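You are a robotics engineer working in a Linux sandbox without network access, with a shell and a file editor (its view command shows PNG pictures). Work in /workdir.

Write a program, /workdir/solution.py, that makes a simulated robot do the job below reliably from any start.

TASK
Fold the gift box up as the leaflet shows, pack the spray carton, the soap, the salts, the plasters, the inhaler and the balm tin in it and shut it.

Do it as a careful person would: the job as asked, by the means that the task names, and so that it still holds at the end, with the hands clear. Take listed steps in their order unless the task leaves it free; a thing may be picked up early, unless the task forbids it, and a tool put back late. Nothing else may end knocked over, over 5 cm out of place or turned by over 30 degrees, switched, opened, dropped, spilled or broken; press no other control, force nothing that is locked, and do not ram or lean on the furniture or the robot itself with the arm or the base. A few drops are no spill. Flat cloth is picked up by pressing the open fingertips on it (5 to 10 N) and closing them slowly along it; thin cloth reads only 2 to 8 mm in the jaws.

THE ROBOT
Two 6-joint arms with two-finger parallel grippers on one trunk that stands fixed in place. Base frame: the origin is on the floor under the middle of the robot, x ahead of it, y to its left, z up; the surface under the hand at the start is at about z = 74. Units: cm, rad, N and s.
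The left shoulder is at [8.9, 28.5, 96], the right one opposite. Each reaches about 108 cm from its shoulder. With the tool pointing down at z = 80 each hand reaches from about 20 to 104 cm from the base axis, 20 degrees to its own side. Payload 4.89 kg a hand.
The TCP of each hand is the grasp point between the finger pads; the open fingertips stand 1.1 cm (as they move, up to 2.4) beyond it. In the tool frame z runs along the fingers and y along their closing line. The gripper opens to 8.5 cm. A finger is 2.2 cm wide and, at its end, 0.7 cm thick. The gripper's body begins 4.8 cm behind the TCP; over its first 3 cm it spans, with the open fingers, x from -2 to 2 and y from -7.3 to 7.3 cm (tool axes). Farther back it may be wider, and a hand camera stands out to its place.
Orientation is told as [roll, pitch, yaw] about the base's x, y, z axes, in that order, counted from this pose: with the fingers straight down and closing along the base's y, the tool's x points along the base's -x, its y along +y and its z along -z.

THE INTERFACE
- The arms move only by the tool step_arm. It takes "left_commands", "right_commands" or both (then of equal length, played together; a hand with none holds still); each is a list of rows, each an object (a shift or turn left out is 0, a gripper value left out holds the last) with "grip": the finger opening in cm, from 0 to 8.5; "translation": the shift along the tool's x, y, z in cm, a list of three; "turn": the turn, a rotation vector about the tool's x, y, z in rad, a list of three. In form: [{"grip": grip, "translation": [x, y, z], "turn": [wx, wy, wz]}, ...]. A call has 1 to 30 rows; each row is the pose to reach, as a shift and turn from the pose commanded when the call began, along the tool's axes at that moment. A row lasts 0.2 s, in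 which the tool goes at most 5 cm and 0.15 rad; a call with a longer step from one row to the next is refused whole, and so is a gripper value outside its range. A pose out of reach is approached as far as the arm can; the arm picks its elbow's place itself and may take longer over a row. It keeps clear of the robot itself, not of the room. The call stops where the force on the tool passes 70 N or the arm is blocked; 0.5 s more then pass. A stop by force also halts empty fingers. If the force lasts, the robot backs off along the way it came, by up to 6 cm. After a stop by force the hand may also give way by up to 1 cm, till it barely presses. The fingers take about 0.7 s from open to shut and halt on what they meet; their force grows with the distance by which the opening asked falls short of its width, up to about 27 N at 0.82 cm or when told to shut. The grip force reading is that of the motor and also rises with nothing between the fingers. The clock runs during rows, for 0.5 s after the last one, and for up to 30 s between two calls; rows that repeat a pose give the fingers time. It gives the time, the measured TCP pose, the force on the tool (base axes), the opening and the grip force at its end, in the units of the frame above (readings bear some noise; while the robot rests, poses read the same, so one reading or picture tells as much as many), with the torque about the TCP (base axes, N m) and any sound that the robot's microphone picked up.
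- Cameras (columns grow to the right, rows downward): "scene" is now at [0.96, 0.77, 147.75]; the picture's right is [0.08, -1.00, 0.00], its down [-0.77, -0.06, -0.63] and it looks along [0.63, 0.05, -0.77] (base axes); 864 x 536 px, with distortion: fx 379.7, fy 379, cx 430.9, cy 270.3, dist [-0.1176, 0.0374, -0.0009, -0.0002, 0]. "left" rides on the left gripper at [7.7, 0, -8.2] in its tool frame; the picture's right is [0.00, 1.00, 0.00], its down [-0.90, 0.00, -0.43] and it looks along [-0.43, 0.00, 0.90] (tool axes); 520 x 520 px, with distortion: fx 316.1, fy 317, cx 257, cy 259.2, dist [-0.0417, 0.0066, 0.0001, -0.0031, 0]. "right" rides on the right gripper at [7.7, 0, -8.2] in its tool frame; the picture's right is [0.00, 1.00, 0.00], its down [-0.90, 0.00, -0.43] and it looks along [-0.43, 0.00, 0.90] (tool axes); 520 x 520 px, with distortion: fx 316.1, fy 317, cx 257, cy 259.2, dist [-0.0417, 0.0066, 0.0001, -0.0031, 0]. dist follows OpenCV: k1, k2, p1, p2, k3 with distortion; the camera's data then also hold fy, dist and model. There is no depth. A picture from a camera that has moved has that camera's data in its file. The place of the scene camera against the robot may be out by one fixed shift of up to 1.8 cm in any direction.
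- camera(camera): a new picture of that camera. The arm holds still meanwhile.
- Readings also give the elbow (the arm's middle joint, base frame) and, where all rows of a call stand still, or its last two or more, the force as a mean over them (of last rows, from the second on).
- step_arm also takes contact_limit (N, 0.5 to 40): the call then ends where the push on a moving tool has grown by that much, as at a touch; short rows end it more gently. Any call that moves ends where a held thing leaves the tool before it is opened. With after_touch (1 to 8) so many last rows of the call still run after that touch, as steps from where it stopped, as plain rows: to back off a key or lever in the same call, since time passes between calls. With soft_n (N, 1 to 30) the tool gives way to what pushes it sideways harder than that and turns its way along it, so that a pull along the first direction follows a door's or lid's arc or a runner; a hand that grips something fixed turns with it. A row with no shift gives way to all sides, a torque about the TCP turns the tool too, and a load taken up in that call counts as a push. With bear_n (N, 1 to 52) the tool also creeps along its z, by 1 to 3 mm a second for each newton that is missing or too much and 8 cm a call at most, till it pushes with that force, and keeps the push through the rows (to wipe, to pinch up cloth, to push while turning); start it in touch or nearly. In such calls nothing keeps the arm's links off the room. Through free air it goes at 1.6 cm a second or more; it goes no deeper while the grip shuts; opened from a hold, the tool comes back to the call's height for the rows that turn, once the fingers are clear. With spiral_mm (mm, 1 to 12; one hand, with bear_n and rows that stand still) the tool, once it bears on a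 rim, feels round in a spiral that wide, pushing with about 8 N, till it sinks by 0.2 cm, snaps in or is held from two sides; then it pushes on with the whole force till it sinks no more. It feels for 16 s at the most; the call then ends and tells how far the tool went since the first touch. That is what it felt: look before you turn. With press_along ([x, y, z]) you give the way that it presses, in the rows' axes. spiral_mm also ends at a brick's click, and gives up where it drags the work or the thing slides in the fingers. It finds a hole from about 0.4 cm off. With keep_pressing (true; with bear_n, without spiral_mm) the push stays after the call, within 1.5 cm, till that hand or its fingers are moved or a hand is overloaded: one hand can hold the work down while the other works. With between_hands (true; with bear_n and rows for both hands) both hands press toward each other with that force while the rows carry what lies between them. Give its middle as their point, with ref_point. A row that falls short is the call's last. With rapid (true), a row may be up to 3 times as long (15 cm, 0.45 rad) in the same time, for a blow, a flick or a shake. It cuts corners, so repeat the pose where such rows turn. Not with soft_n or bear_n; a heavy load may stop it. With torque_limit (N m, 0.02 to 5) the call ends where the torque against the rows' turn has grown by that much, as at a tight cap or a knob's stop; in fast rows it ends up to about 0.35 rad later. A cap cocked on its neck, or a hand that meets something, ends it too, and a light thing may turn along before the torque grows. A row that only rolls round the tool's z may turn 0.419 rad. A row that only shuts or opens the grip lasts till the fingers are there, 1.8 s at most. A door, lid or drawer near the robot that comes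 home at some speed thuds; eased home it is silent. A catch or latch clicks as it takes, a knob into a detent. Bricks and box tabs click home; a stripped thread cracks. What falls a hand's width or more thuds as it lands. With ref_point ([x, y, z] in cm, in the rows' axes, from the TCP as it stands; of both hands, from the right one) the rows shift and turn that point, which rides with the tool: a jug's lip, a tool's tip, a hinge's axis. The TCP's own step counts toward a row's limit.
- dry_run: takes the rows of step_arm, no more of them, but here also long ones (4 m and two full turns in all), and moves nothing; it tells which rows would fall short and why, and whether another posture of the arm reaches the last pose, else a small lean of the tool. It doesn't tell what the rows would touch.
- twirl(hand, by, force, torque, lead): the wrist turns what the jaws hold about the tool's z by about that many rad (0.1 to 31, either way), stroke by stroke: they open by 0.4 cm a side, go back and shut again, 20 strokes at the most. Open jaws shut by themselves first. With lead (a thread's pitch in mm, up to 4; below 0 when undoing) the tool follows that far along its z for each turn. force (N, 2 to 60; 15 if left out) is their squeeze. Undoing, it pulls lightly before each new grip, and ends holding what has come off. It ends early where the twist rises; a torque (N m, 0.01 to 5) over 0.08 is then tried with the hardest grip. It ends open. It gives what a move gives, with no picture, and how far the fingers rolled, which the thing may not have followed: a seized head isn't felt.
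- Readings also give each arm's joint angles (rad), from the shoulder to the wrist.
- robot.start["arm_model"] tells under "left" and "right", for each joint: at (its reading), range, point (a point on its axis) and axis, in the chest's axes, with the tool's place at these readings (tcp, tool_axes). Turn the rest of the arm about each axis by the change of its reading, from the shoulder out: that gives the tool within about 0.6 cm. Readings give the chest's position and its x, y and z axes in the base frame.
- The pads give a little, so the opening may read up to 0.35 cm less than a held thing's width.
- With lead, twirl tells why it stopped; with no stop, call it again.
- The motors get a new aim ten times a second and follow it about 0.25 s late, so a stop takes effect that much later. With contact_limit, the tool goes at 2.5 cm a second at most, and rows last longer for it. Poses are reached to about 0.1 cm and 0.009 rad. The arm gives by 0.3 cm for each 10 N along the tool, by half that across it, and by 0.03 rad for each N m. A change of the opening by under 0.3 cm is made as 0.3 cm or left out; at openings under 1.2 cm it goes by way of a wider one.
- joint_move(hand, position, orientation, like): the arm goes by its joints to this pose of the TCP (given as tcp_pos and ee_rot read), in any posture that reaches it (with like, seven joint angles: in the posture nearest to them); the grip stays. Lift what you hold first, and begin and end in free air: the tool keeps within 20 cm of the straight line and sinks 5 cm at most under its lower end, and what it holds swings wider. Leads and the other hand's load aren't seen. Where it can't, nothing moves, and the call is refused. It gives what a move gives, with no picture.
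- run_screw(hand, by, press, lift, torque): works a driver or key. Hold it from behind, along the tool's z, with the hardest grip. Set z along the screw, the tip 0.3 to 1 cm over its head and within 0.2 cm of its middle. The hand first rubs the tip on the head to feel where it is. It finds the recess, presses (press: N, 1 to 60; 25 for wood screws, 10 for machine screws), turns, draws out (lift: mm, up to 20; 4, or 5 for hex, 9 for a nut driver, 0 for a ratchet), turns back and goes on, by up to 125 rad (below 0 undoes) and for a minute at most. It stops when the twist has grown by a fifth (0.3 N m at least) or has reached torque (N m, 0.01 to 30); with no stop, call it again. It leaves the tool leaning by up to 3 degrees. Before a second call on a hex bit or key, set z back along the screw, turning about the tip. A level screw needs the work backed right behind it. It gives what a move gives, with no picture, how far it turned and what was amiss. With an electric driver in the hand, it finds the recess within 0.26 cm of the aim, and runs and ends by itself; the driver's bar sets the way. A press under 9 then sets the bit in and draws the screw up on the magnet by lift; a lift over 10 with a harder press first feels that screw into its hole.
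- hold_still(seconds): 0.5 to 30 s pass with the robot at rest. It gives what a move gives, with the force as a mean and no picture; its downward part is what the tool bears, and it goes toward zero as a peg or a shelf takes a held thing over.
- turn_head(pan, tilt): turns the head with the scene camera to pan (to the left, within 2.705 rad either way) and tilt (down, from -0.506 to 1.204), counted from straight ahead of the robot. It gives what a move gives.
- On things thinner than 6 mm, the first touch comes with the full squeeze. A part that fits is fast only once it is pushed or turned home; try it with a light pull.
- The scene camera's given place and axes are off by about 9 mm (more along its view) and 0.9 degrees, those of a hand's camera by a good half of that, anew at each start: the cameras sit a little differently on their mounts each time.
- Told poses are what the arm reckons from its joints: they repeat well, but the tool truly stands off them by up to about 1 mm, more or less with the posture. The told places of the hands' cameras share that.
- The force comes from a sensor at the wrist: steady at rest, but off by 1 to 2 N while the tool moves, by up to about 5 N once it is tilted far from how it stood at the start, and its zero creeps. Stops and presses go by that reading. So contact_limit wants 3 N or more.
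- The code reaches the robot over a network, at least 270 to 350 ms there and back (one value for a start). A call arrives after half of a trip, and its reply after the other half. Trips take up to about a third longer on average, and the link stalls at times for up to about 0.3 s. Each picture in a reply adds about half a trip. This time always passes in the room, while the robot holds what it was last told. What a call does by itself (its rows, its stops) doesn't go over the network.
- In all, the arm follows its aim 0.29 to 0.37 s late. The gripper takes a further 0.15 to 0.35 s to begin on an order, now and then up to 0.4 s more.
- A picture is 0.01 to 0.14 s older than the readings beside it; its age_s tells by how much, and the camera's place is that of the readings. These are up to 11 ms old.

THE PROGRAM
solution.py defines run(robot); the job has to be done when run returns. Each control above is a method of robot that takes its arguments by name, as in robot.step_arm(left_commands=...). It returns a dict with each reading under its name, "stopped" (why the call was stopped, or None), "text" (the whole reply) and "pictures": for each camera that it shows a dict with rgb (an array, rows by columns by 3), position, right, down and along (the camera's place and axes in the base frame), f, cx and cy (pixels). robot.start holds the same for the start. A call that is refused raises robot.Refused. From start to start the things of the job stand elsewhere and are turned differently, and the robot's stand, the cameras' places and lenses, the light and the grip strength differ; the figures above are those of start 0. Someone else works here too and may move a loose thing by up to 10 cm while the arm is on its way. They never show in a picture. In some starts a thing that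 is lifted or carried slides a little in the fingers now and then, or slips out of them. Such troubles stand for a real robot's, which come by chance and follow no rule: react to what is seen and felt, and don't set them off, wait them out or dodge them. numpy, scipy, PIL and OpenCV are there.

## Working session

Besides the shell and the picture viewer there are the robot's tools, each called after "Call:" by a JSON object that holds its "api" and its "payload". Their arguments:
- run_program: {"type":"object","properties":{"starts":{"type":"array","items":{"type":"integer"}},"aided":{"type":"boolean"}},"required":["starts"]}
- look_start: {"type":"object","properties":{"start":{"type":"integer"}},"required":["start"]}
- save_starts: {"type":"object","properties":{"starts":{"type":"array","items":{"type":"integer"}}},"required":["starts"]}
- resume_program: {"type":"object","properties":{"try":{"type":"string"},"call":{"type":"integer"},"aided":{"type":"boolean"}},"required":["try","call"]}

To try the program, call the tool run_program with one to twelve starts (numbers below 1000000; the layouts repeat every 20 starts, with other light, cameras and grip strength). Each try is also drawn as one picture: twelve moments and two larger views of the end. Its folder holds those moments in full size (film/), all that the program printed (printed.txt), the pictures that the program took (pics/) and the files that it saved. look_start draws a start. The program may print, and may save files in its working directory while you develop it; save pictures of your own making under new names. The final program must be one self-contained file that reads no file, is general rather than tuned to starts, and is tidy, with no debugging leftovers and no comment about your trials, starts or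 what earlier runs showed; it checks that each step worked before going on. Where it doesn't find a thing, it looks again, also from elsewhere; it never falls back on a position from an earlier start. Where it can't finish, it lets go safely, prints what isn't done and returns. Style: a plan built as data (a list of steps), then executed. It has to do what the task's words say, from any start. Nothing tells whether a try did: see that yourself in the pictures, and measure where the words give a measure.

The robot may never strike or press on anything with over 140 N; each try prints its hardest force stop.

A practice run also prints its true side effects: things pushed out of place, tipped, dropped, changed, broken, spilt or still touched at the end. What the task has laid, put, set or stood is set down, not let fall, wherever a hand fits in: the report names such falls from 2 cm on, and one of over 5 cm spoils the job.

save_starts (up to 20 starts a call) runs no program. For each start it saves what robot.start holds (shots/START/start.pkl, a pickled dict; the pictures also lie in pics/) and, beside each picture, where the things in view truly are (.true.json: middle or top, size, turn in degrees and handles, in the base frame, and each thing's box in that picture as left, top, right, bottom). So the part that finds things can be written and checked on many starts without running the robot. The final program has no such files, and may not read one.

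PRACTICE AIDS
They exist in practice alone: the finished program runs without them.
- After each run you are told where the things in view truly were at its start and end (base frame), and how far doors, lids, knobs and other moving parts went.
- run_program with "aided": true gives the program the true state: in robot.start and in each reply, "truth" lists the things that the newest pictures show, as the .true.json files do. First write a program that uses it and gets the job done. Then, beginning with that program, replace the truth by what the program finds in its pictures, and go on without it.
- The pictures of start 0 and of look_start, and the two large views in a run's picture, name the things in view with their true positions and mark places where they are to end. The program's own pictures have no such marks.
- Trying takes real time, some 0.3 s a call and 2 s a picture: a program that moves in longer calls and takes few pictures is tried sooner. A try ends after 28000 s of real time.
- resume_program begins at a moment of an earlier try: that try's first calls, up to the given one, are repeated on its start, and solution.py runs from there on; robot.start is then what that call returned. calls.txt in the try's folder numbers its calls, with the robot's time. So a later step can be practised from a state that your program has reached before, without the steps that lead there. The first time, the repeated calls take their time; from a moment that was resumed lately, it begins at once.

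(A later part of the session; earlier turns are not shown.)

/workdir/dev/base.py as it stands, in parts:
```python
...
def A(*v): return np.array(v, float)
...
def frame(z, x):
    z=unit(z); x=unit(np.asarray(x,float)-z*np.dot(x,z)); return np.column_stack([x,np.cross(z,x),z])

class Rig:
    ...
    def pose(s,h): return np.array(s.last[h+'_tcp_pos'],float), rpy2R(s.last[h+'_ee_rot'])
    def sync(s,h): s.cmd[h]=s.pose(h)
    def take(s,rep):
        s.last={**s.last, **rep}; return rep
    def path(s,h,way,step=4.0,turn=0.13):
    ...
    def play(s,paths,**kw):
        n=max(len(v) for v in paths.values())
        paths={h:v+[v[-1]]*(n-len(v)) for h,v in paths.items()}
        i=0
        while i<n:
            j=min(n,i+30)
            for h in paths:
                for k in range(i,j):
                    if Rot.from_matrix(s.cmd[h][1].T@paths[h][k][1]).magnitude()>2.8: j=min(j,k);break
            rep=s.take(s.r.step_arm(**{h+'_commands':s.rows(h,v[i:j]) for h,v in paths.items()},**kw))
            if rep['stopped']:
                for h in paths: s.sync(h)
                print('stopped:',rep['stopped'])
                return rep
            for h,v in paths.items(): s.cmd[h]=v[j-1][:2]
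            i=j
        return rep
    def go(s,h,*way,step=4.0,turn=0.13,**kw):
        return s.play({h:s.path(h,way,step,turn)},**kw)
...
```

Call:
{"api": "run_program", "payload": {"starts": [0]}}

```text
start 0: the program ran to its end; ended at 70 s after 48 calls; force stops 0; side effects: gift inhaler is still touched; picture: runs/003_start0/film.png
truly, at the start (base frame, cm): gift box middle [54.3, 14.7, 74.1], turned -172.0 degrees; spray carton middle [39.7, 43.0, 75.6], turned 90.0 degrees; gift box inside top [54.3, 14.5, 74.3], turned -172.0 degrees; soap middle [82.0, 25.3, 75.0], turned -8.0 degrees; salts middle [50.3, -37.2, 75.1], turned -161.0 degrees; plasters middle [45.7, -17.8, 74.8], turned 130.0 degrees; inhaler middle [60.1, -35.5, 75.1], turned -140.0 degrees; balm tin middle [73.9, 22.7, 74.9], turned 73.0 degrees; box leaflet middle [81.9, -7.6, 87.3], turned -88.0 degrees; gift box lid flap middle [57.8, -12.3, 74.1], turned to 0.0 degrees (shut 90.0, open 0.0); gift box left front ear middle [64.9, 25.9, 74.1], turned to -0.0 degrees (shut 90.0, open 0.0); gift box lid middle [56.7, -3.8, 74.1], turned to 0.0 degrees (shut 90.0, open 0.0); gift box inner wall middle [52.3, 29.6, 74.1], turned to 0.0 degrees (shut 90.0, open 0.0); gift box left lid wing middle [67.7, -2.6, 74.1], turned to 0.0 degrees (shut 90.0, open 0.0); gift box wall top middle [52.6, 26.9, 74.1], turned to -0.0 degrees (shut 90.0, open 0.0); wooden tray middle [55.0, 61.8, 75.5], turned -90.0 degrees
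truly, at the end (base frame, cm): gift box middle [54.3, 14.7, 74.1], turned -172.0 degrees; spray carton middle [39.7, 43.0, 75.6], turned 90.0 degrees; gift box inside top [54.3, 14.5, 74.3], turned -172.0 degrees; soap middle [82.0, 25.3, 75.0], turned -8.0 degrees; salts middle [50.3, -37.2, 75.1], turned -161.0 degrees; plasters middle [45.7, -17.8, 74.8], turned 130.0 degrees; inhaler middle [60.2, -35.3, 75.1], turned -140.0 degrees; balm tin middle [73.9, 22.7, 74.9], turned 73.0 degrees; gift box front wall middle [53.0, 24.2, 74.1], turned to -0.0 degrees (shut 90.0, open 0.0); gift box wall top middle [52.6, 26.9, 74.1], turned to -0.0 degrees (shut 90.0, open 0.0); gift box right front ear middle [41.0, 22.8, 74.1], turned to -0.0 degrees (shut 90.0, open 0.0); gift box inner wall middle [52.3, 29.6, 74.1], turned to 0.0 degrees (shut 90.0, open 0.0); gift box right side middle [42.3, 13.1, 74.1], turned to 0.0 degrees (shut 90.0, open 0.0); gift box right lid wing middle [45.8, -5.5, 74.1], turned to 0.0 degrees (shut 90.0, open 0.0); gift box back wall middle [55.5, 5.2, 74.1], turned to -0.0 degrees (shut 90.0, open 0.0); gift box left front ear middle [64.9, 25.9, 74.1], turned to -0.0 degrees (shut 90.0, open 0.0)
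truly, parts that move: gift box lid flap turns from 90 (shut) to 0 (open) degrees: 0 at the start, 0 to 0 on the way, 0 at the end; gift box left front ear turns from 90 (shut) to 0 (open) degrees: -0 at the start, -0 to -0 on the way, -0 at the end; gift box lid turns from 90 (shut) to 0 (open) degrees: 0 at the start, 0 to 0 on the way, 0 at the end; gift box inner wall turns from 90 (shut) to 0 (open) degrees: 0 at the start, 0 to 0 on the way, 0 at the end; gift box left lid wing turns from 90 (shut) to 0 (open) degrees: 0 at the start, 0 to 0 on the way, 0 at the end; gift box wall top turns from 90 (shut) to 0 (open) degrees: -0 at the start, -0 to -0 on the way, -0 at the end; gift box right lid wing turns from 90 (shut) to 0 (open) degrees: 0 at the start, 0 to 0 on the way, 0 at the end; gift box left back ear turns from 90 (shut) to 0 (open) degrees: 0 at the start, 0 to 0 on the way, 0 at the end
stopped: stopped in row 20 (right hand): the arm was blocked (forearm on something outside); the commanded pose is now the measured one
8.52 [49.96, 20.02, 91.99] [-0.002, -0.002, 0.0]
4.01 [49.96, 20.02, 91.99] [-0.002, -0.002, 0.0]
0.0 [49.96, 20.02, 91.99] [-0.002, -0.002, 0.0]
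stopped: stopped in row 3 (right hand): the arm was blocked (forearm on something outside); the commanded pose is now the measured one
8.52 [49.96, 20.03, 92.02] [0.0, 0.002, 1.571]
4.01 [49.96, 20.03, 92.02] [0.0, 0.002, 1.571]
0.0 [49.96, 20.03, 92.02] [0.0, 0.002, 1.571]
```

```bash
cd /workdir/runs/003_start0/pics; ls *.png | tr '\n' ' '; cat > /workdir/dev/vis.py <<'E'
import json,numpy as np,cv2
from PIL import Image
def load(path):
    d=json.load(open(path.replace('.png','.json'))); d={k:(np.array(v) if isinstance(v,list) else v) for k,v in d.items()}
    d['rgb']=np.array(Image.open(path).convert('RGB')); return d
def project(c,P):
    P=np.asarray(P,float)-c['position']
    z=P@c['along']; x=P@c['right']/z; y=P@c['down']/z
    k1,k2,p1,p2,k3=c['dist']; r=x*x+y*y; f=1+k1*r+k2*r*r+k3*r**3
    u=x*f+2*p1*x*y+p2*(r+2*x*x); v=y*f+p1*(r+2*y*y)+2*p2*x*y
    uv=np.stack([c['f']*u+c['cx'],c['fy']*v+c['cy']],-1)
    uv[(z<0.5)|(r>2.2)]=-1000
    return uv
def rect(c,o,ex,ey,xr,yr,res):
    xs=np.arange(xr[0],xr[1],res); ys=np.arange(yr[0],yr[1],res)
    P=np.asarray(o)+xs[None,:,None]*np.asarray(ex)+ys[:,None,None]*np.asarray(ey)
    uv=project(c,P).astype(np.float32)
    return cv2.remap(c['rgb'],uv[...,0],uv[...,1],cv2.INTER_CUBIC)
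def sheet(ims,cols,out,scale=1):
    ims=[Image.fromarray(i) if isinstance(i,np.ndarray) else (Image.open(i).convert('RGB') if isinstance(i,str) else i) for i in ims]
    w=max(i.width for i in ims);h=max(i.height for i in ims)
    W=Image.new('RGB',(w*cols,h*((len(ims)+cols-1)//cols)))
    for k,i in enumerate(ims): W.paste(i,(w*(k%cols),h*(k//cols)))
    if scale!=1: W=W.resize((int(W.width*scale),int(W.height*scale)),Image.LANCZOS)
    W.save(out)
E
cd /workdir/dev; python3 -c "
from vis import *
import glob
f=sorted(glob.glob('../runs/003_start0/pics/*_right.png'))[1:]
sheet([Image.open(x).rotate(180).crop((0,120,520,520)) for x in [f[0],f[2],f[4],f[1],f[3],f[5]]],3,'/tmp/a.png')
"
```

```text
000_left.png 000_right.png 000_scene.png 003_right.png 006_right.png 008_right.png 010_right.png 013_right.png 015_right.png 019_right.png 021_right.png 023_right.png 026_right.png 028_right.png 030_right.png 033_right.png 035_right.png 043_right.png 045_right.png 048_right.png 053_right.png 056_right.png 058_right.png 
```

View /tmp/a.png

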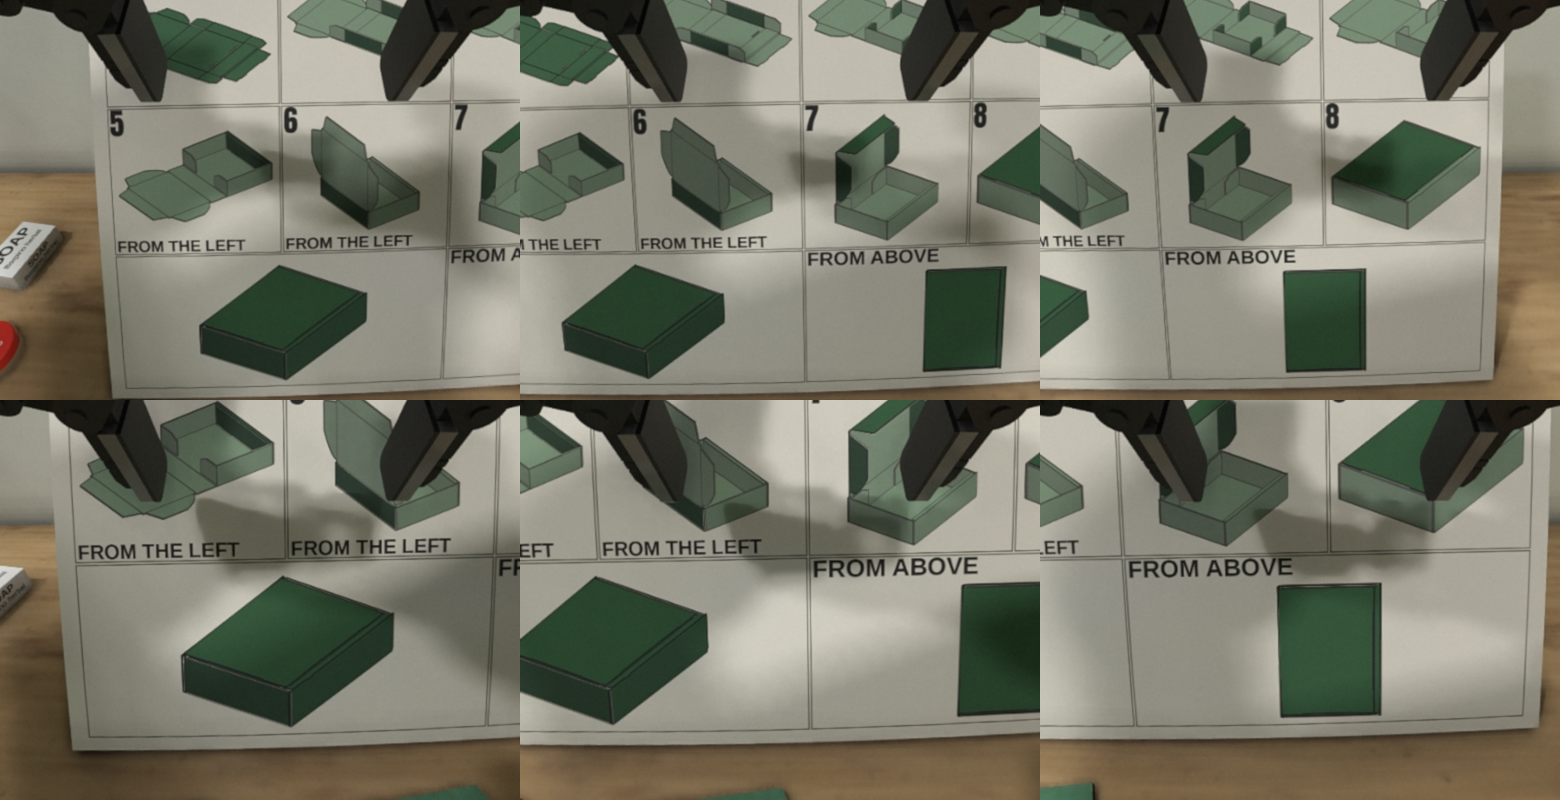

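View /workdir/runs/003_start0/film.png

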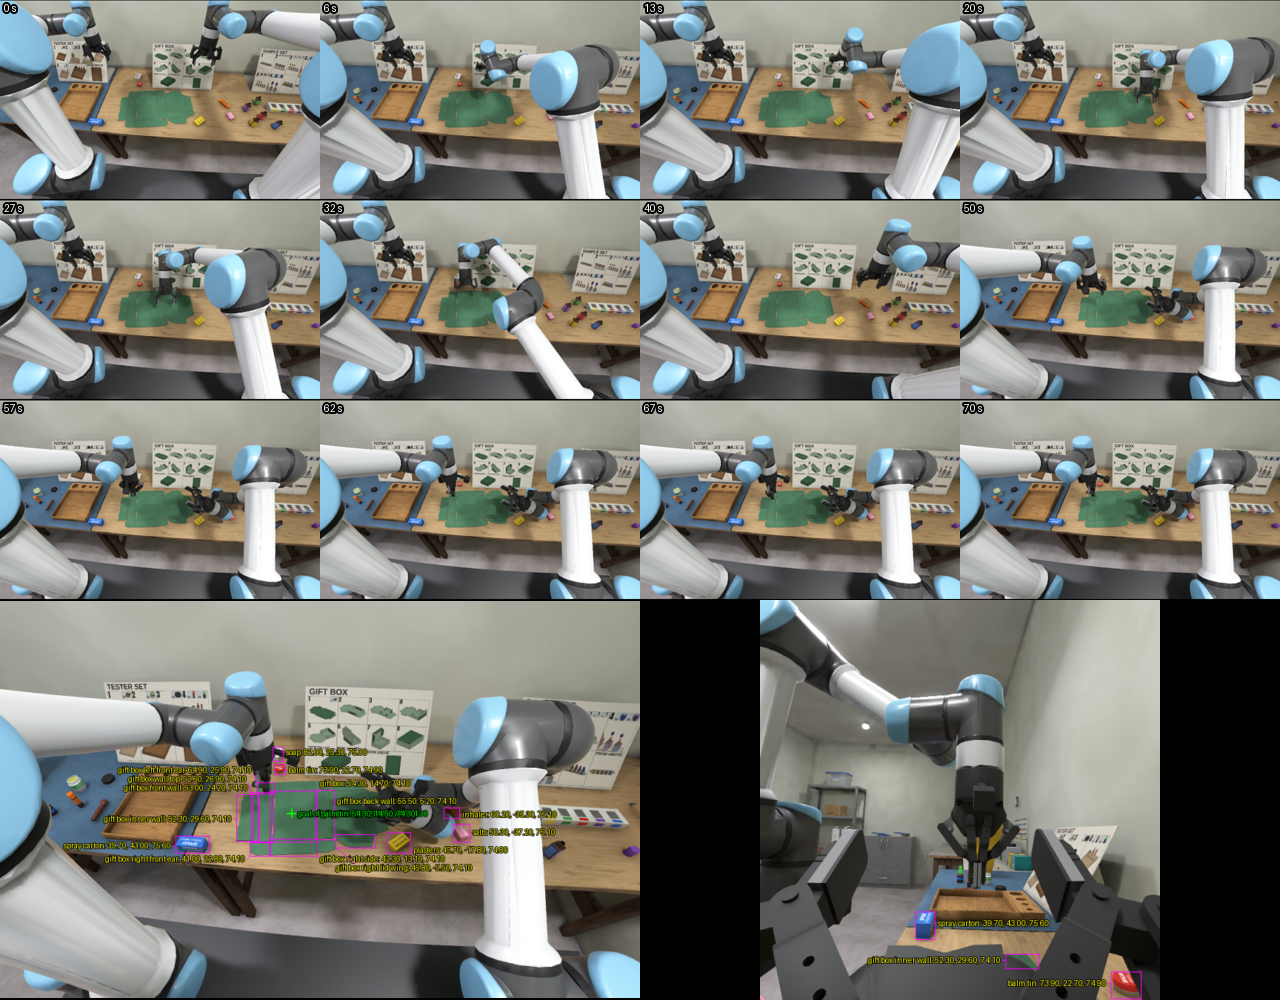

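```bash
cd /workdir/dev; python3 -c "
from vis import *
import glob,math
f=sorted(glob.glob('../runs/003_start0/pics/*_right.png'))[7:15]
a=math.radians(-172.4); ex=np.array([math.cos(a),math.sin(a),0]); ey=np.array([-ex[1],ex[0],0])
res=0.035
acc=None
for x in f:
    c=load(x)
    im=rect(c,[54.3,14.7,74.25],ey,ex,(-20,32),(-16,16),res).astype(float)
    w=np.zeros((520,520,3),np.uint8); yy,xx=np.mgrid[:520,:520]
    w[...]=np.clip(255-np.hypot(xx-260,yy-190)*0.7,1,255)[...,None]; w[285:]=0
    c['rgb']=w; W=rect(c,[54.3,14.7,74.25],ey,ex,(-20,32),(-16,16),res)[...,0]
    if acc is None: acc=im*0;best=W*0
    m=W>best; acc[m]=im[m]; best[m]=W[m]
acc=np.clip(acc*1.5,0,255).astype(np.uint8)
for v in range(-20,33,2): cv2.putText(acc,str(v),(int((v+20)/res)-6,22),0,0.45,(0,0,255),1); cv2.line(acc,(int((v+20)/res),0),(int((v+20)/res),8),(0,0,255))
for v in range(-16,17,2): cv2.putText(acc,str(v),(10,int((v+16)/res)+4),0,0.45,(0,0,255),1); cv2.line(acc,(0,int((v+16)/res)),(8,int((v+16)/res)),(0,0,255))
Image.fromarray(acc).save('/tmp/mos.png')
f=sorted(glob.glob('../runs/003_start0/pics/*_right.png'))[15:]
ims=[]
for x in f:
    c=load(x)
    im=rect(c,[50,20,92],[1,0,0],[0,0,-1],(-12,12),(-20,4),0.05)
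    im=(255*(im/255.)**0.5).astype(np.uint8)
    for v in range(-12,13,2): cv2.line(im,(int((v+12)/.05),470),(int((v+12)/.05),480),(255,0,0))
    for v in range(-20,5,2): cv2.line(im,(0,int((v+20)/.05)),(10,int((v+20)/.05)),(255,0,0)); cv2.putText(im,str(v),(12,int((v+20)/.05)+4),0,0.4,(255,0,0),1)
    ims.append(im)
sheet(ims,3,'/tmp/b.png')
"
```

```text
(no output)
```

View /tmp/mos.png

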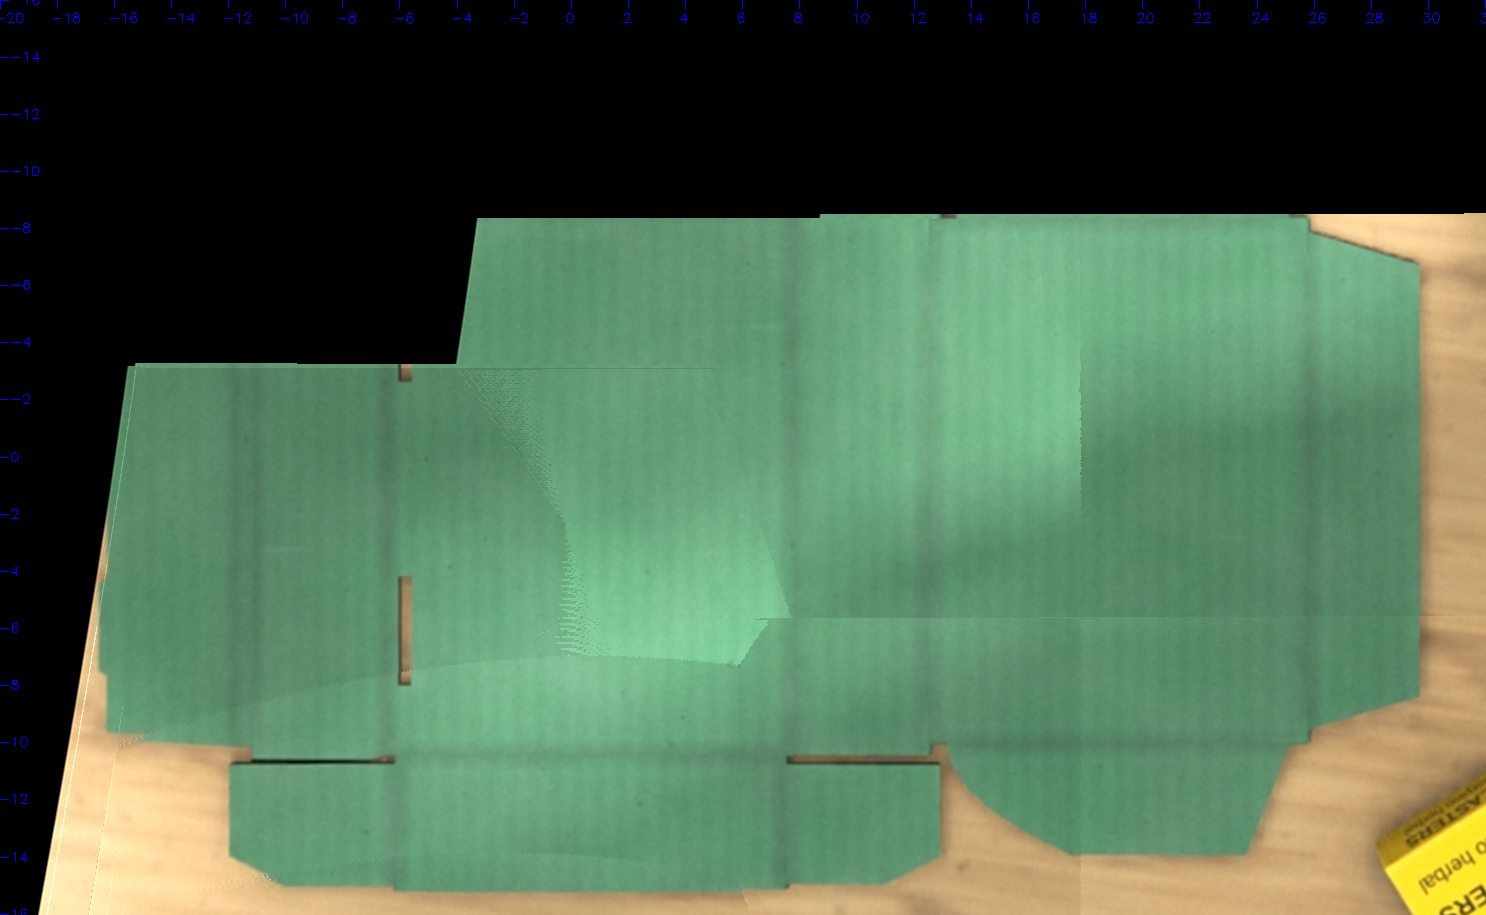

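View /tmp/b.png

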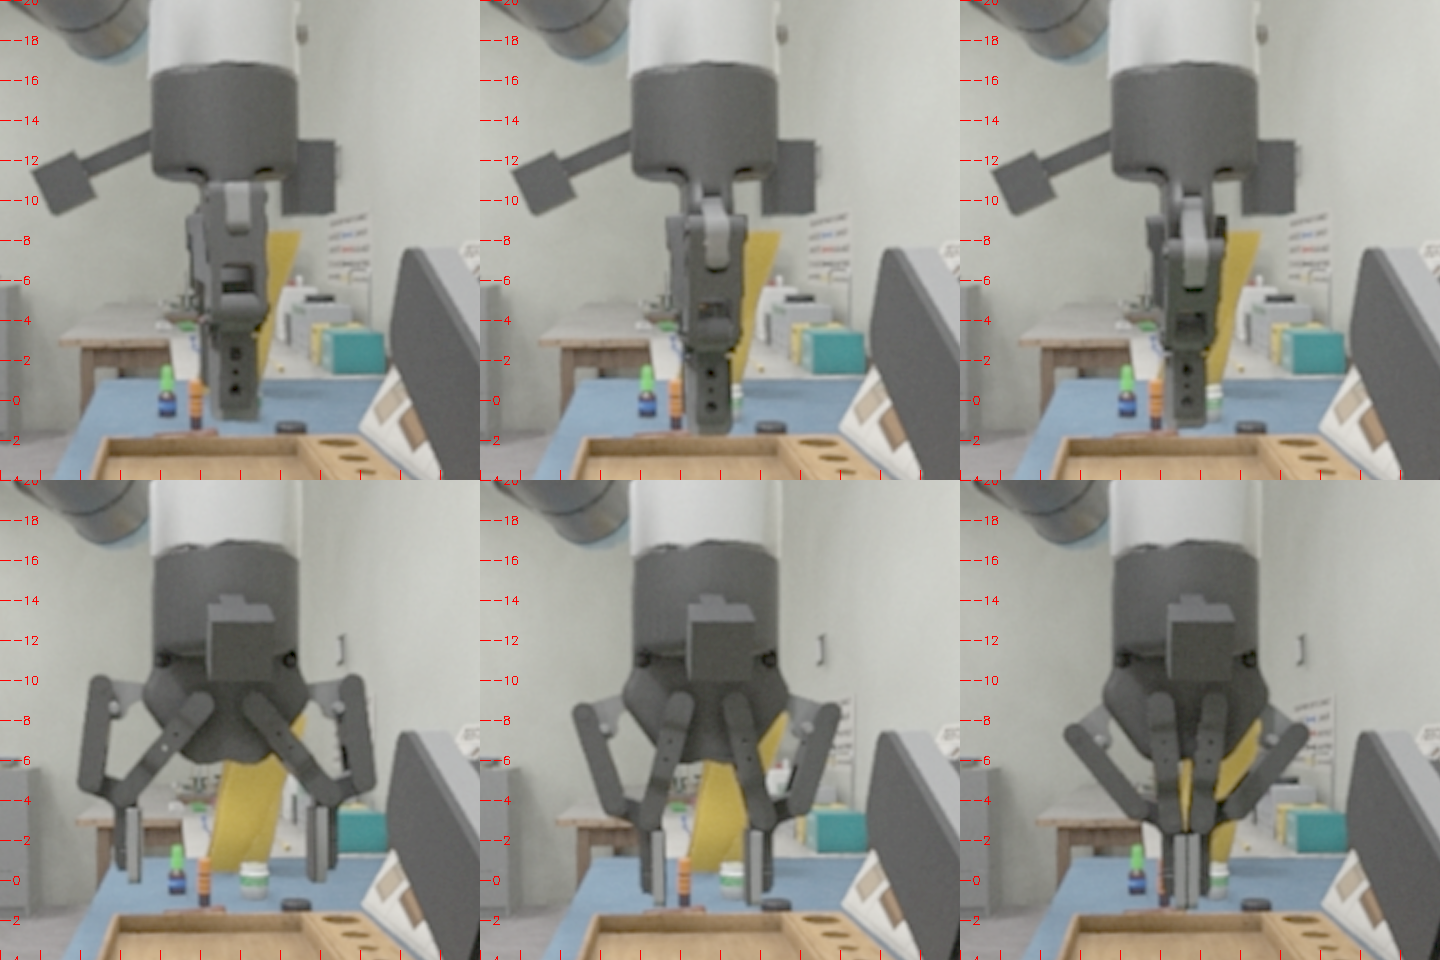

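```bash
cd /workdir/dev
cat > exp.py <<'E'
Z=A(0,0,1)
class Box:
    def __init__(s,c,U,V): s.c=A(c[0],c[1],74.0); s.U=U; s.V=V; s.M=np.column_stack([U,V,Z])
    def p(s,u,v,z): return s.c+s.M@A(u,v,z)
    def d(s,u,v,z): return s.M@A(u,v,z)
    def inv(s,p): return s.M.T@(np.asarray(p)-s.c)
def mkbox(x,y,deg,sgn):
    a=math.radians(deg); return Box((x,y),A(math.cos(a),math.sin(a),0),sgn*A(-math.sin(a),math.cos(a),0))
def tipoff(w): return float(np.interp(w,[0,2,4,6,8.5],[2.4,2.35,2.15,1.8,1.1]))
def tool(b,tip,z=(0,0,-1),x=(-1,0,0),w=0.0,off=(0,0),grip=False):
    R=frame(b.d(*z),b.d(*x)); p=b.p(*tip)-R@A(off[0],off[1],tipoff(w))
    return (p,R,w if grip else None)
def tipnow(g,h,b,w=0.0):
    p,R=g.pose(h); return np.round(b.inv(p+R[:,2]*tipoff(w)),2)
def force(g,h,b): return np.round(b.M.T@A(*g.last[h+'_force']),1)
def ang(g,*cams):
    out={}
    for c in cams or ('scene',):
        rep=g.take(g.r.camera(camera=c))
        for t in rep.get('truth',[]):
            if 'now' in t: out[t['name'][9:]]=t['now']
            if t['name']=='gift box': out['box']=(t['centre'],t['yaw'],t['tilt'])
    return out
def sd(a): return math.sin(math.radians(a))
def cd(a): return math.cos(math.radians(a))
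def snd(rep): return [l for l in rep['text'].split('\n') if 'sound' in l or 'heard' in l]
E
cat > t1.py <<'E'
def run(robot):
    g=Rig(robot); b=mkbox(54.3,14.7,7.6,-1); F,B='left','right'
    zb=(0,-sd(30),-cd(30))
    g.play({F:g.path(F,[tool(b,(-16,0,8),grip=True)]),B:g.path(B,[tool(b,(5,1,8),zb,grip=True)])})
    g.go(B,tool(b,(5,1,1.5),zb))
    g.go(B,tool(b,(5,1,-0.5),zb),step=0.2,contact_limit=5)
    print('B',tipnow(g,B,b),force(g,B,b))
    p,R=g.cmd[B]; g.go(B,(p-Z*0.2,R)); print('B',tipnow(g,B,b),force(g,B,b))
    g.go(F,tool(b,(-16,0,1)))
    rep=g.go(F,tool(b,(-16,0,-0.5)),step=0.1,contact_limit=3)
    print(rep['text'])
    z0=tipnow(g,F,b)[2]
    print('F',tipnow(g,F,b),force(g,F,b))
    g.go(F,tool(b,(-16,0,z0+0.12)))
    print('F',tipnow(g,F,b),force(g,F,b))
    g.go(F,tool(b,(-14.5,0,z0+0.12)),step=0.1,contact_limit=4)
    u0=tipnow(g,F,b)[0]
    print('F',tipnow(g,F,b),force(g,F,b),force(g,B,b),ang(g,'left'))
    for dz in (0.3,0.6,1.0,1.5,2.0):
        du=4.7-math.sqrt(4.7**2-dz**2)
        g.go(F,tool(b,(u0+du+0.03,0,z0+0.12+dz)),step=0.2)
        print('F',tipnow(g,F,b),force(g,F,b),force(g,B,b),ang(g,'left'))
    for u,z in ((-14.5,1.5),(-13.5,1.5),(-12.5,2),(-11.5,3),(-10.9,3),(-10,3),(-9,3),(-8,2.5)):
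        g.go(F,tool(b,(u,0,z)),step=0.4)
        print('F',tipnow(g,F,b),force(g,F,b),force(g,B,b),ang(g,'left'))
    g.go(F,tool(b,(-14,0,4)),step=1)
    print(ang(g,'left','scene'))
    robot.hold_still(seconds=10)
    print(ang(g,'left','scene'))
E
cat base.py exp.py t1.py > ../solution.py
```

```text
(no output)
```

Call:
{"api": "run_program", "payload": {"starts": [0], "aided": true}}

```text
start 0: the program ran to its end; ended at 63 s after 41 calls; force stops 0; side effects: gift box is still touched; picture: runs/004_start0/film.png
truly, at the start (base frame, cm): gift box middle [54.3, 14.7, 74.1], turned -172.0 degrees; spray carton middle [39.7, 43.0, 75.6], turned 90.0 degrees; gift box inside top [54.3, 14.5, 74.3], turned -172.0 degrees; soap middle [82.0, 25.3, 75.0], turned -8.0 degrees; salts middle [50.3, -37.2, 75.1], turned -161.0 degrees; plasters middle [45.7, -17.8, 74.8], turned 130.0 degrees; inhaler middle [60.1, -35.5, 75.1], turned -140.0 degrees; balm tin middle [73.9, 22.7, 74.9], turned 73.0 degrees; box leaflet middle [81.9, -7.6, 87.3], turned -88.0 degrees; gift box lid flap middle [57.8, -12.3, 74.1], turned to 0.0 degrees (shut 90.0, open 0.0); gift box left front ear middle [64.9, 25.9, 74.1], turned to -0.0 degrees (shut 90.0, open 0.0); gift box lid middle [56.7, -3.8, 74.1], turned to 0.0 degrees (shut 90.0, open 0.0); gift box inner wall middle [52.3, 29.6, 74.1], turned to 0.0 degrees (shut 90.0, open 0.0); gift box left lid wing middle [67.7, -2.6, 74.1], turned to 0.0 degrees (shut 90.0, open 0.0); gift box wall top middle [52.6, 26.9, 74.1], turned to -0.0 degrees (shut 90.0, open 0.0); wooden tray middle [55.0, 61.8, 75.5], turned -90.0 degrees
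truly, at the end (base frame, cm): gift box middle [55.3, 14.8, 74.1], turned -173.0 degrees; spray carton middle [39.7, 43.0, 75.6], turned 90.0 degrees; gift box inside top [55.3, 14.7, 74.3], turned -173.0 degrees; soap middle [82.0, 25.3, 75.0], turned -8.0 degrees; salts middle [50.3, -37.2, 75.1], turned -161.0 degrees; plasters middle [45.7, -17.8, 74.8], turned 130.0 degrees; balm tin middle [73.9, 22.7, 74.9], turned 73.0 degrees; gift box right side middle [43.3, 13.4, 74.1], turned to 0.0 degrees (shut 90.0, open 0.0); gift box left side middle [67.2, 16.3, 74.2], turned to 0.0 degrees (shut 90.0, open 0.0); gift box back wall middle [56.4, 5.3, 74.1], turned to 0.0 degrees (shut 90.0, open 0.0); gift box left back ear middle [68.4, 6.8, 74.2], turned to 0.0 degrees (shut 90.0, open 0.0); gift box right back ear middle [44.5, 3.9, 74.2], turned to 0.0 degrees (shut 90.0, open 0.0); gift box right front ear middle [42.1, 23.1, 74.2], turned to 0.0 degrees (shut 90.0, open 0.0); gift box front wall middle [54.1, 24.4, 74.1], turned to -0.0 degrees (shut 90.0, open 0.0); gift box left front ear middle [66.1, 26.0, 74.2], turned to -0.0 degrees (shut 90.0, open 0.0); gift box wall top middle [53.8, 27.1, 74.2], turned to -0.0 degrees (shut 90.0, open 0.0)
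truly, parts that move: gift box lid flap turns from 90 (shut) to 0 (open) degrees: 0 at the start, 0 to 0 on the way, 0 at the end; gift box left front ear turns from 90 (shut) to 0 (open) degrees: -0 at the start, -0 to -0 on the way, -0 at the end; gift box lid turns from 90 (shut) to 0 (open) degrees: 0 at the start, 0 to 0 on the way, 0 at the end; gift box inner wall turns from 90 (shut) to 0 (open) degrees: 0 at the start, 0 to 0 on the way, 0 at the end; gift box left lid wing turns from 90 (shut) to 0 (open) degrees: 0 at the start, 0 to 0 on the way, 0 at the end; gift box wall top turns from 90 (shut) to 0 (open) degrees: -0 at the start, -0 to -0 on the way, -0 at the end; gift box right side turns from 90 (shut) to 0 (open) degrees: 0 at the start, 0 to 0 on the way, 0 at the end; gift box left side turns from 90 (shut) to 0 (open) degrees: 0 at the start, 0 to 0 on the way, 0 at the end
.1] [1.  0.5 2.8] {'box': ([55.3, 14.8, 74.1], -173.0, 0), 'right side': 0.0, 'left side': 0.0, 'back wall': 0.0, 'right back ear': 0.0, 'left back ear': 0.0, 'right front ear': 0.0, 'front wall': 0.0, 'left front ear': -0.0}
F [-1.351e+01  1.000e-02  1.480e+00] [-0.1 -0.   0. ] [1.  0.2 2.9] {'box': ([55.3, 14.8, 74.1], -173.0, 0), 'right side': 0.0, 'left side': 0.0, 'back wall': 0.0, 'right back ear': 0.0, 'right front ear': 0.0, 'left back ear': 0.0, 'front wall': 0.0, 'left front ear': -0.0}
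F [-12.54   0.     1.99] [0.1 0.4 0.5] [1.  0.3 3.1] {'box': ([55.3, 14.8, 74.1], -173.0, 0), 'right side': 0.0, 'left side': 0.0, 'back wall': 0.0, 'right back ear': 0.0, 'right front ear': 0.0, 'left back ear': 0.0, 'front wall': 0.0, 'left front ear': -0.0}
F [-11.54   0.03   2.96] [ 0.   0.  -0.2] [0.8 0.4 2.7] {'box': ([55.3, 14.8, 74.1], -173.0, 0), 'right side': 0.0, 'left side': 0.0, 'back wall': 0.0, 'right back ear': 0.0, 'left back ear': 0.0, 'right front ear': 0.0, 'front wall': -0.0, 'left front ear': -0.0}
F [-10.95   0.06   3.  ] [-0.3  0.6  0.2] [0.3 0.4 2.7] {'box': ([55.3, 14.8, 74.1], -173.0, 0), 'right side': 0.0, 'left side': 0.0, 'back wall': 0.0, 'right back ear': 0.0, 'left back ear': 0.0, 'right front ear': 0.0, 'front wall': -0.0, 'left front ear': -0.0}
F [-10.06   0.06   2.98] [-0.1  0.1  0.5] [0.5 0.4 2.9] {'box': ([55.3, 14.8, 74.1], -173.0, 0), 'right side': 0.0, 'left side': 0.0, 'back wall': 0.0, 'right back ear': 0.0, 'left back ear': 0.0, 'right front ear': 0.0, 'front wall': -0.0, 'left front ear': -0.0}
F [-9.05 -0.01  2.96] [ 0.3 -0.6  0.3] [0.7 0.2 2.8] {'box': ([55.3, 14.8, 74.1], -173.0, 0), 'right side': 0.0, 'left side': 0.0, 'back wall': 0.0, 'right back ear': 0.0, 'left back ear': 0.0, 'right front ear': 0.0, 'front wall': -0.0, 'left front ear': -0.0}
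F [-8.02  0.07  2.5 ] [ 0.3 -0.3  0.5] [1.2 0.2 2.5] {'box': ([55.3, 14.8, 74.1], -173.0, 0), 'right side': 0.0, 'left side': 0.0, 'back wall': 0.0, 'right back ear': 0.0, 'left back ear': 0.0, 'right front ear': 0.0, 'front wall': -0.0, 'left front ear': -0.0}
{'box': ([55.3, 14.8, 74.1], -173.0, 0), 'right side': 0.0, 'left side': 0.0, 'back wall': 0.0, 'left back ear': 0.0, 'right back ear': 0.0, 'right front ear': 0.0, 'front wall': -0.0, 'left front ear': -0.0}
{'box': ([55.3, 14.8, 74.1], -173.0, 0), 'right side': 0.0, 'left side': 0.0, 'back wall': 0.0, 'left back ear': 0.0, 'right back ear': 0.0, 'right front ear': 0.0, 'front wall': -0.0, 'left front ear': -0.0}
```

```bash
cd /workdir/runs; cat $(ls -d * | tail -1)/printed.txt | cut -c1-330 | grep -v "^right_\|^chest\|^head"
```

```text
stopped: stopped in row 8 (right hand): the force on the tool changed by as much as was asked; the commanded pose now lies on the row's line, as far along as the tool got
B [5.01 1.   0.5 ] [1.2 0.1 3.1]
B [5.   1.   0.47] [0.1 0.3 5.7]
stopped: stopped in row 12 (left hand): the force on the tool changed by as much as was asked; the commanded pose now lies on the row's line, as far along as the tool got
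t: 12.9
left_tcp_pos: [38.45, 12.64, 76.46]
left_ee_rot: [0.0, -0.002, 0.133]
left_force: [0.5, 0.3, 1.0]
left_torque: [-0.03, 0.07, 0.01]
left_grip_width: 0.0
left_finger_force: 22.3
left_joint angles: [0.424, 0.351, 0.0, 2.34, 2.691, 1.571, 0.557]
left_elbow: [18.99, 35.39, 135.89]
left joints allow a turn about the tool's z of: [3.491, -2.443]
stopped in row 12 (left hand): the force on the tool changed by as much as was asked; the commanded pose now lies on the row's line, as far along as the tool got
F [-15.98  -0.05   0.06] [ 0.5 -0.2  1. ]
F [-15.96   0.06   0.15] [ 0.6 -0.1  0.9]
F [-14.52   0.03   0.17] [-1.5 -0.   1. ] [1.4 0.3 2.9] {'box': ([55.3, 14.8, 74.1], -173.0, 0), 'right side': 0.0, 'left side': 0.0, 'back wall': 0.0, 'right back ear': 0.0, 'right front ear': 0.0, 'left back ear': 0.0, 'front wall': 0.0, 'left front ear': 0.0}
F [-14.54   0.03   0.44] [0.4 0.3 0. ] [1.1 0.4 2.8] {'box': ([55.3, 14.8, 74.1], -173.0, 0), 'right side': 0.0, 'left side': 0.0, 'back wall': 0.0, 'right back ear': 0.0, 'right front ear': 0.0, 'left back ear': 0.0, 'front wall': 0.0, 'left front ear': 0.0}
F [-14.44   0.03   0.75] [-0.1 -0.  -0.2] [1.  0.5 3. ] {'box': ([55.3, 14.8, 74.1], -173.0, 0), 'right side': 0.0, 'left side': 0.0, 'back wall': 0.0, 'right back ear': 0.0, 'right front ear': 0.0, 'left back ear': 0.0, 'front wall': 0.0, 'left front ear': 0.0}
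F [-14.35   0.03   1.17] [-0.3 -0.  -0.1] [1.4 0.5 2.5] {'box': ([55.3, 14.8, 74.1], -173.0, 0), 'right side': 0.0, 'left side': 0.0, 'back wall': 0.0, 'right back ear': 0.0, 'right front ear': 0.0, 'left back ear': 0.0, 'front wall': 0.0, 'left front ear': 0.0}
F [-14.24   0.05   1.69] [ 0.5  0.1 -0.7] [1.2 0.6 2.4] {'box': ([55.3, 14.8, 74.1], -173.0, 0), 'right side': 0.0, 'left side': 0.0, 'back wall': 0.0, 'right back ear': 0.0, 'left back ear': 0.0, 'right front ear': 0.0, 'front wall': 0.0, 'left front ear': 0.0}
F [-14.06   0.07   2.2 ] [-0.4  0.7 -0.7] [1.1 0.5 3.1] {'box': ([55.3, 14.8, 74.1], -173.0, 0), 'right side': 0.0, 'left side': 0.0, 'back wall': 0.0, 'right back ear': 0.0, 'left back ear': 0.0, 'right front ear': 0.0, 'front wall': 0.0, 'left front ear': -0.0}
F [-14.5    0.07   1.48] [0.8 0.6 0.1] [1.  0.5 2.8] {'box': ([55.3, 14.8, 74.1], -173.0, 0), 'right side': 0.0, 'left side': 0.0, 'back wall': 0.0, 'right back ear': 0.0, 'left back ear': 0.0, 'right front ear': 0.0, 'front wall': 0.0, 'left front ear': -0.0}
F [-1.351e+01  1.000e-02  1.480e+00] [-0.1 -0.   0. ] [1.  0.2 2.9] {'box': ([55.3, 14.8, 74.1], -173.0, 0), 'right side': 0.0, 'left side': 0.0, 'back wall': 0.0, 'right back ear': 0.0, 'right front ear': 0.0, 'left back ear': 0.0, 'front wall': 0.0, 'left front ear': -0.0}
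F [-12.54   0.     1.99] [0.1 0.4 0.5] [1.  0.3 3.1] {'box': ([55.3, 14.8, 74.1], -173.0, 0), 'right side': 0.0, 'left side': 0.0, 'back wall': 0.0, 'right back ear': 0.0, 'right front ear': 0.0, 'left back ear': 0.0, 'front wall': 0.0, 'left front ear': -0.0}
F [-11.54   0.03   2.96] [ 0.   0.  -0.2] [0.8 0.4 2.7] {'box': ([55.3, 14.8, 74.1], -173.0, 0), 'right side': 0.0, 'left side': 0.0, 'back wall': 0.0, 'right back ear': 0.0, 'left back ear': 0.0, 'right front ear': 0.0, 'front wall': -0.0, 'left front ear': -0.0}
F [-10.95   0.06   3.  ] [-0.3  0.6  0.2] [0.3 0.4 2.7] {'box': ([55.3, 14.8, 74.1], -173.0, 0), 'right side': 0.0, 'left side': 0.0, 'back wall': 0.0, 'right back ear': 0.0, 'left back ear': 0.0, 'right front ear': 0.0, 'front wall': -0.0, 'left front ear': -0.0}
F [-10.06   0.06   2.98] [-0.1  0.1  0.5] [0.5 0.4 2.9] {'box': ([55.3, 14.8, 74.1], -173.0, 0), 'right side': 0.0, 'left side': 0.0, 'back wall': 0.0, 'right back ear': 0.0, 'left back ear': 0.0, 'right front ear': 0.0, 'front wall': -0.0, 'left front ear': -0.0}
F [-9.05 -0.01  2.96] [ 0.3 -0.6  0.3] [0.7 0.2 2.8] {'box': ([55.3, 14.8, 74.1], -173.0, 0), 'right side': 0.0, 'left side': 0.0, 'back wall': 0.0, 'right back ear': 0.0, 'left back ear': 0.0, 'right front ear': 0.0, 'front wall': -0.0, 'left front ear': -0.0}
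F [-8.02  0.07  2.5 ] [ 0.3 -0.3  0.5] [1.2 0.2 2.5] {'box': ([55.3, 14.8, 74.1], -173.0, 0), 'right side': 0.0, 'left side': 0.0, 'back wall': 0.0, 'right back ear': 0.0, 'left back ear': 0.0, 'right front ear': 0.0, 'front wall': -0.0, 'left front ear': -0.0}
{'box': ([55.3, 14.8, 74.1], -173.0, 0), 'right side': 0.0, 'left side': 0.0, 'back wall': 0.0, 'left back ear': 0.0, 'right back ear': 0.0, 'right front ear': 0.0, 'front wall': -0.0, 'left front ear': -0.0}
{'box': ([55.3, 14.8, 74.1], -173.0, 0), 'right side': 0.0, 'left side': 0.0, 'back wall': 0.0, 'left back ear': 0.0, 'right back ear': 0.0, 'right front ear': 0.0, 'front wall': -0.0, 'left front ear': -0.0}
```

```bash
cd /workdir/dev && cat >> exp.py <<'E'
np.set_printoptions(suppress=True,precision=2,linewidth=200)
_p=print
def print(*a):
    with open('log.txt','a') as f: _p(*a,file=f)
def angs(g,names,*cams):
    a=ang(g,*cams); return [a.get(n) for n in names]
def hold(g,h,b,n):
    p,R=g.cmd[h]
    rep=g.take(g.r.step_arm(**{h+'_commands':[{}]*5},bear_n=n,keep_pressing=True,press_along=[float(v) for v in R.T@-Z]))
    g.sync(h); return rep
E
sed -i "s/print('stopped:',rep\['stopped'\])/print('stopped:',rep['stopped'][:90])/" base.py
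cat > lg <<'E'
#!/bin/bash
cd /workdir/runs; d=$(ls -d * | tail -${1:-1}); for x in $d; do echo "== $x"; cat $x/log.txt | cut -c1-${2:-260}; tail -5 $x/printed.txt | cut -c1-200; done
E
chmod +x lg
cat > t1.py <<'E'
def run(robot):
    g=Rig(robot); b=mkbox(54.3,14.7,7.6,-1); F,B='left','right'
    zb=(0,-sd(30),-cd(30)); N=['right side','box']
    g.play({F:g.path(F,[tool(b,(-16,0,8),grip=True)]),B:g.path(B,[tool(b,(5,0,8),zb,grip=True)])})
    g.go(B,tool(b,(5,0,1.0),zb))
    rep=hold(g,B,b,20); print(rep['text'].split('\n')[-1])
    print('B',tipnow(g,B,b),force(g,B,b))
    g.go(F,tool(b,(-16,0,1)))
    rep=g.go(F,tool(b,(-16,0,-0.5)),step=0.1,contact_limit=3)
    z0=tipnow(g,F,b)[2]
    print('F',tipnow(g,F,b),force(g,F,b))
    g.go(F,tool(b,(-16,0,z0+0.08)))
    print('F',tipnow(g,F,b),force(g,F,b))
    g.go(F,tool(b,(-14.8,0,z0+0.08)),step=0.05,contact_limit=4)
    u0=b.inv(g.cmd[F][0])[0]
    print('F',u0,tipnow(g,F,b),force(g,F,b),force(g,B,b),angs(g,N,'left'))
    for dz in (0,0.3,0.6,1.0,1.5,2.0):
        du=4.7-math.sqrt(4.7**2-dz**2)
        g.go(F,tool(b,(u0+du+0.1,0,z0+0.08+dz)),step=0.2)
        print('F',tipnow(g,F,b),force(g,F,b),force(g,B,b),angs(g,N,'left'))
    for u,z in ((-14.5,1.5),(-13.5,1.5),(-12.5,2),(-11.5,3),(-10.9,3),(-10,3),(-9,3),(-8,2.5)):
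        g.go(F,tool(b,(u,0,z)),step=0.4)
        print('F',tipnow(g,F,b),force(g,F,b),force(g,B,b),angs(g,N,'left'))
    g.go(F,tool(b,(-14,0,4)),step=1)
    print(angs(g,N,'left'))
    robot.hold_still(seconds=10)
    print(angs(g,N,'left'))
E
cat base.py exp.py t1.py > ../solution.py
```

```text
(no output)
```

Call:
{"api": "run_program", "payload": {"starts": [0], "aided": true}}

```text
start 0: the program ran to its end; ended at 61 s after 40 calls; force stops 0; side effects: gift box is still touched; picture: runs/005_start0/film.png
truly, at the start (base frame, cm): gift box middle [54.3, 14.7, 74.1], turned -172.0 degrees; spray carton middle [39.7, 43.0, 75.6], turned 90.0 degrees; gift box inside top [54.3, 14.5, 74.3], turned -172.0 degrees; soap middle [82.0, 25.3, 75.0], turned -8.0 degrees; salts middle [50.3, -37.2, 75.1], turned -161.0 degrees; plasters middle [45.7, -17.8, 74.8], turned 130.0 degrees; inhaler middle [60.1, -35.5, 75.1], turned -140.0 degrees; balm tin middle [73.9, 22.7, 74.9], turned 73.0 degrees; box leaflet middle [81.9, -7.6, 87.3], turned -88.0 degrees; gift box lid flap middle [57.8, -12.3, 74.1], turned to 0.0 degrees (shut 90.0, open 0.0); gift box left front ear middle [64.9, 25.9, 74.1], turned to -0.0 degrees (shut 90.0, open 0.0); gift box lid middle [56.7, -3.8, 74.1], turned to 0.0 degrees (shut 90.0, open 0.0); gift box inner wall middle [52.3, 29.6, 74.1], turned to 0.0 degrees (shut 90.0, open 0.0); gift box left lid wing middle [67.7, -2.6, 74.1], turned to 0.0 degrees (shut 90.0, open 0.0); gift box wall top middle [52.6, 26.9, 74.1], turned to -0.0 degrees (shut 90.0, open 0.0); wooden tray middle [55.0, 61.8, 75.5], turned -90.0 degrees
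truly, at the end (base frame, cm): gift box middle [54.3, 14.7, 74.1], turned -172.0 degrees; spray carton middle [39.7, 43.0, 75.6], turned 90.0 degrees; gift box inside top [54.4, 14.6, 74.3], turned -172.0 degrees; soap middle [82.0, 25.3, 75.0], turned -8.0 degrees; plasters middle [45.7, -17.8, 74.8], turned 130.0 degrees; balm tin middle [73.9, 22.7, 74.9], turned 73.0 degrees; gift box right side middle [42.4, 13.2, 74.2], turned to 1.1 degrees (shut 90.0, open 0.0); gift box left side middle [66.3, 16.3, 74.1], turned to 0.1 degrees (shut 90.0, open 0.0); gift box back wall middle [55.6, 5.2, 74.1], turned to 0.1 degrees (shut 90.0, open 0.0); gift box left back ear middle [67.5, 6.9, 74.2], turned to 0.1 degrees (shut 90.0, open 0.0); gift box right back ear middle [43.6, 3.7, 74.2], turned to 0.0 degrees (shut 90.0, open 0.0); gift box right front ear middle [41.1, 22.8, 74.2], turned to -0.0 degrees (shut 90.0, open 0.0); gift box front wall middle [53.1, 24.2, 74.1], turned to 0.0 degrees (shut 90.0, open 0.0); gift box left front ear middle [65.0, 26.0, 74.2], turned to 0.0 degrees (shut 90.0, open 0.0); gift box wall top middle [52.7, 27.0, 74.2], turned to -0.0 degrees (shut 90.0, open 0.0); gift box inner wall middle [52.4, 29.6, 74.2], turned to -0.0 degrees (shut 90.0, open 0.0)
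truly, parts that move: gift box lid flap turns from 90 (shut) to 0 (open) degrees: 0 at the start, 0 to 0 on the way, 0 at the end; gift box left front ear turns from 90 (shut) to 0 (open) degrees: -0 at the start, -0 to -0 on the way, 0 at the end; gift box lid turns from 90 (shut) to 0 (open) degrees: 0 at the start, 0 to 0 on the way, 0 at the end; gift box inner wall turns from 90 (shut) to 0 (open) degrees: 0 at the start, 0 to 0 on the way, -0 at the end; gift box left lid wing turns from 90 (shut) to 0 (open) degrees: 0 at the start, 0 to 0 on the way, 0 at the end; gift box wall top turns from 90 (shut) to 0 (open) degrees: -0 at the start, -0 to -0 on the way, -0 at the end; gift box right side turns from 90 (shut) to 0 (open) degrees: 0 at the start, 0 to 3.4 on the way, 1.1 at the end; gift box left side turns from 90 (shut) to 0 (open) degrees: 0 at the start, 0 to 0.1 on the way, 0.1 at the end
```

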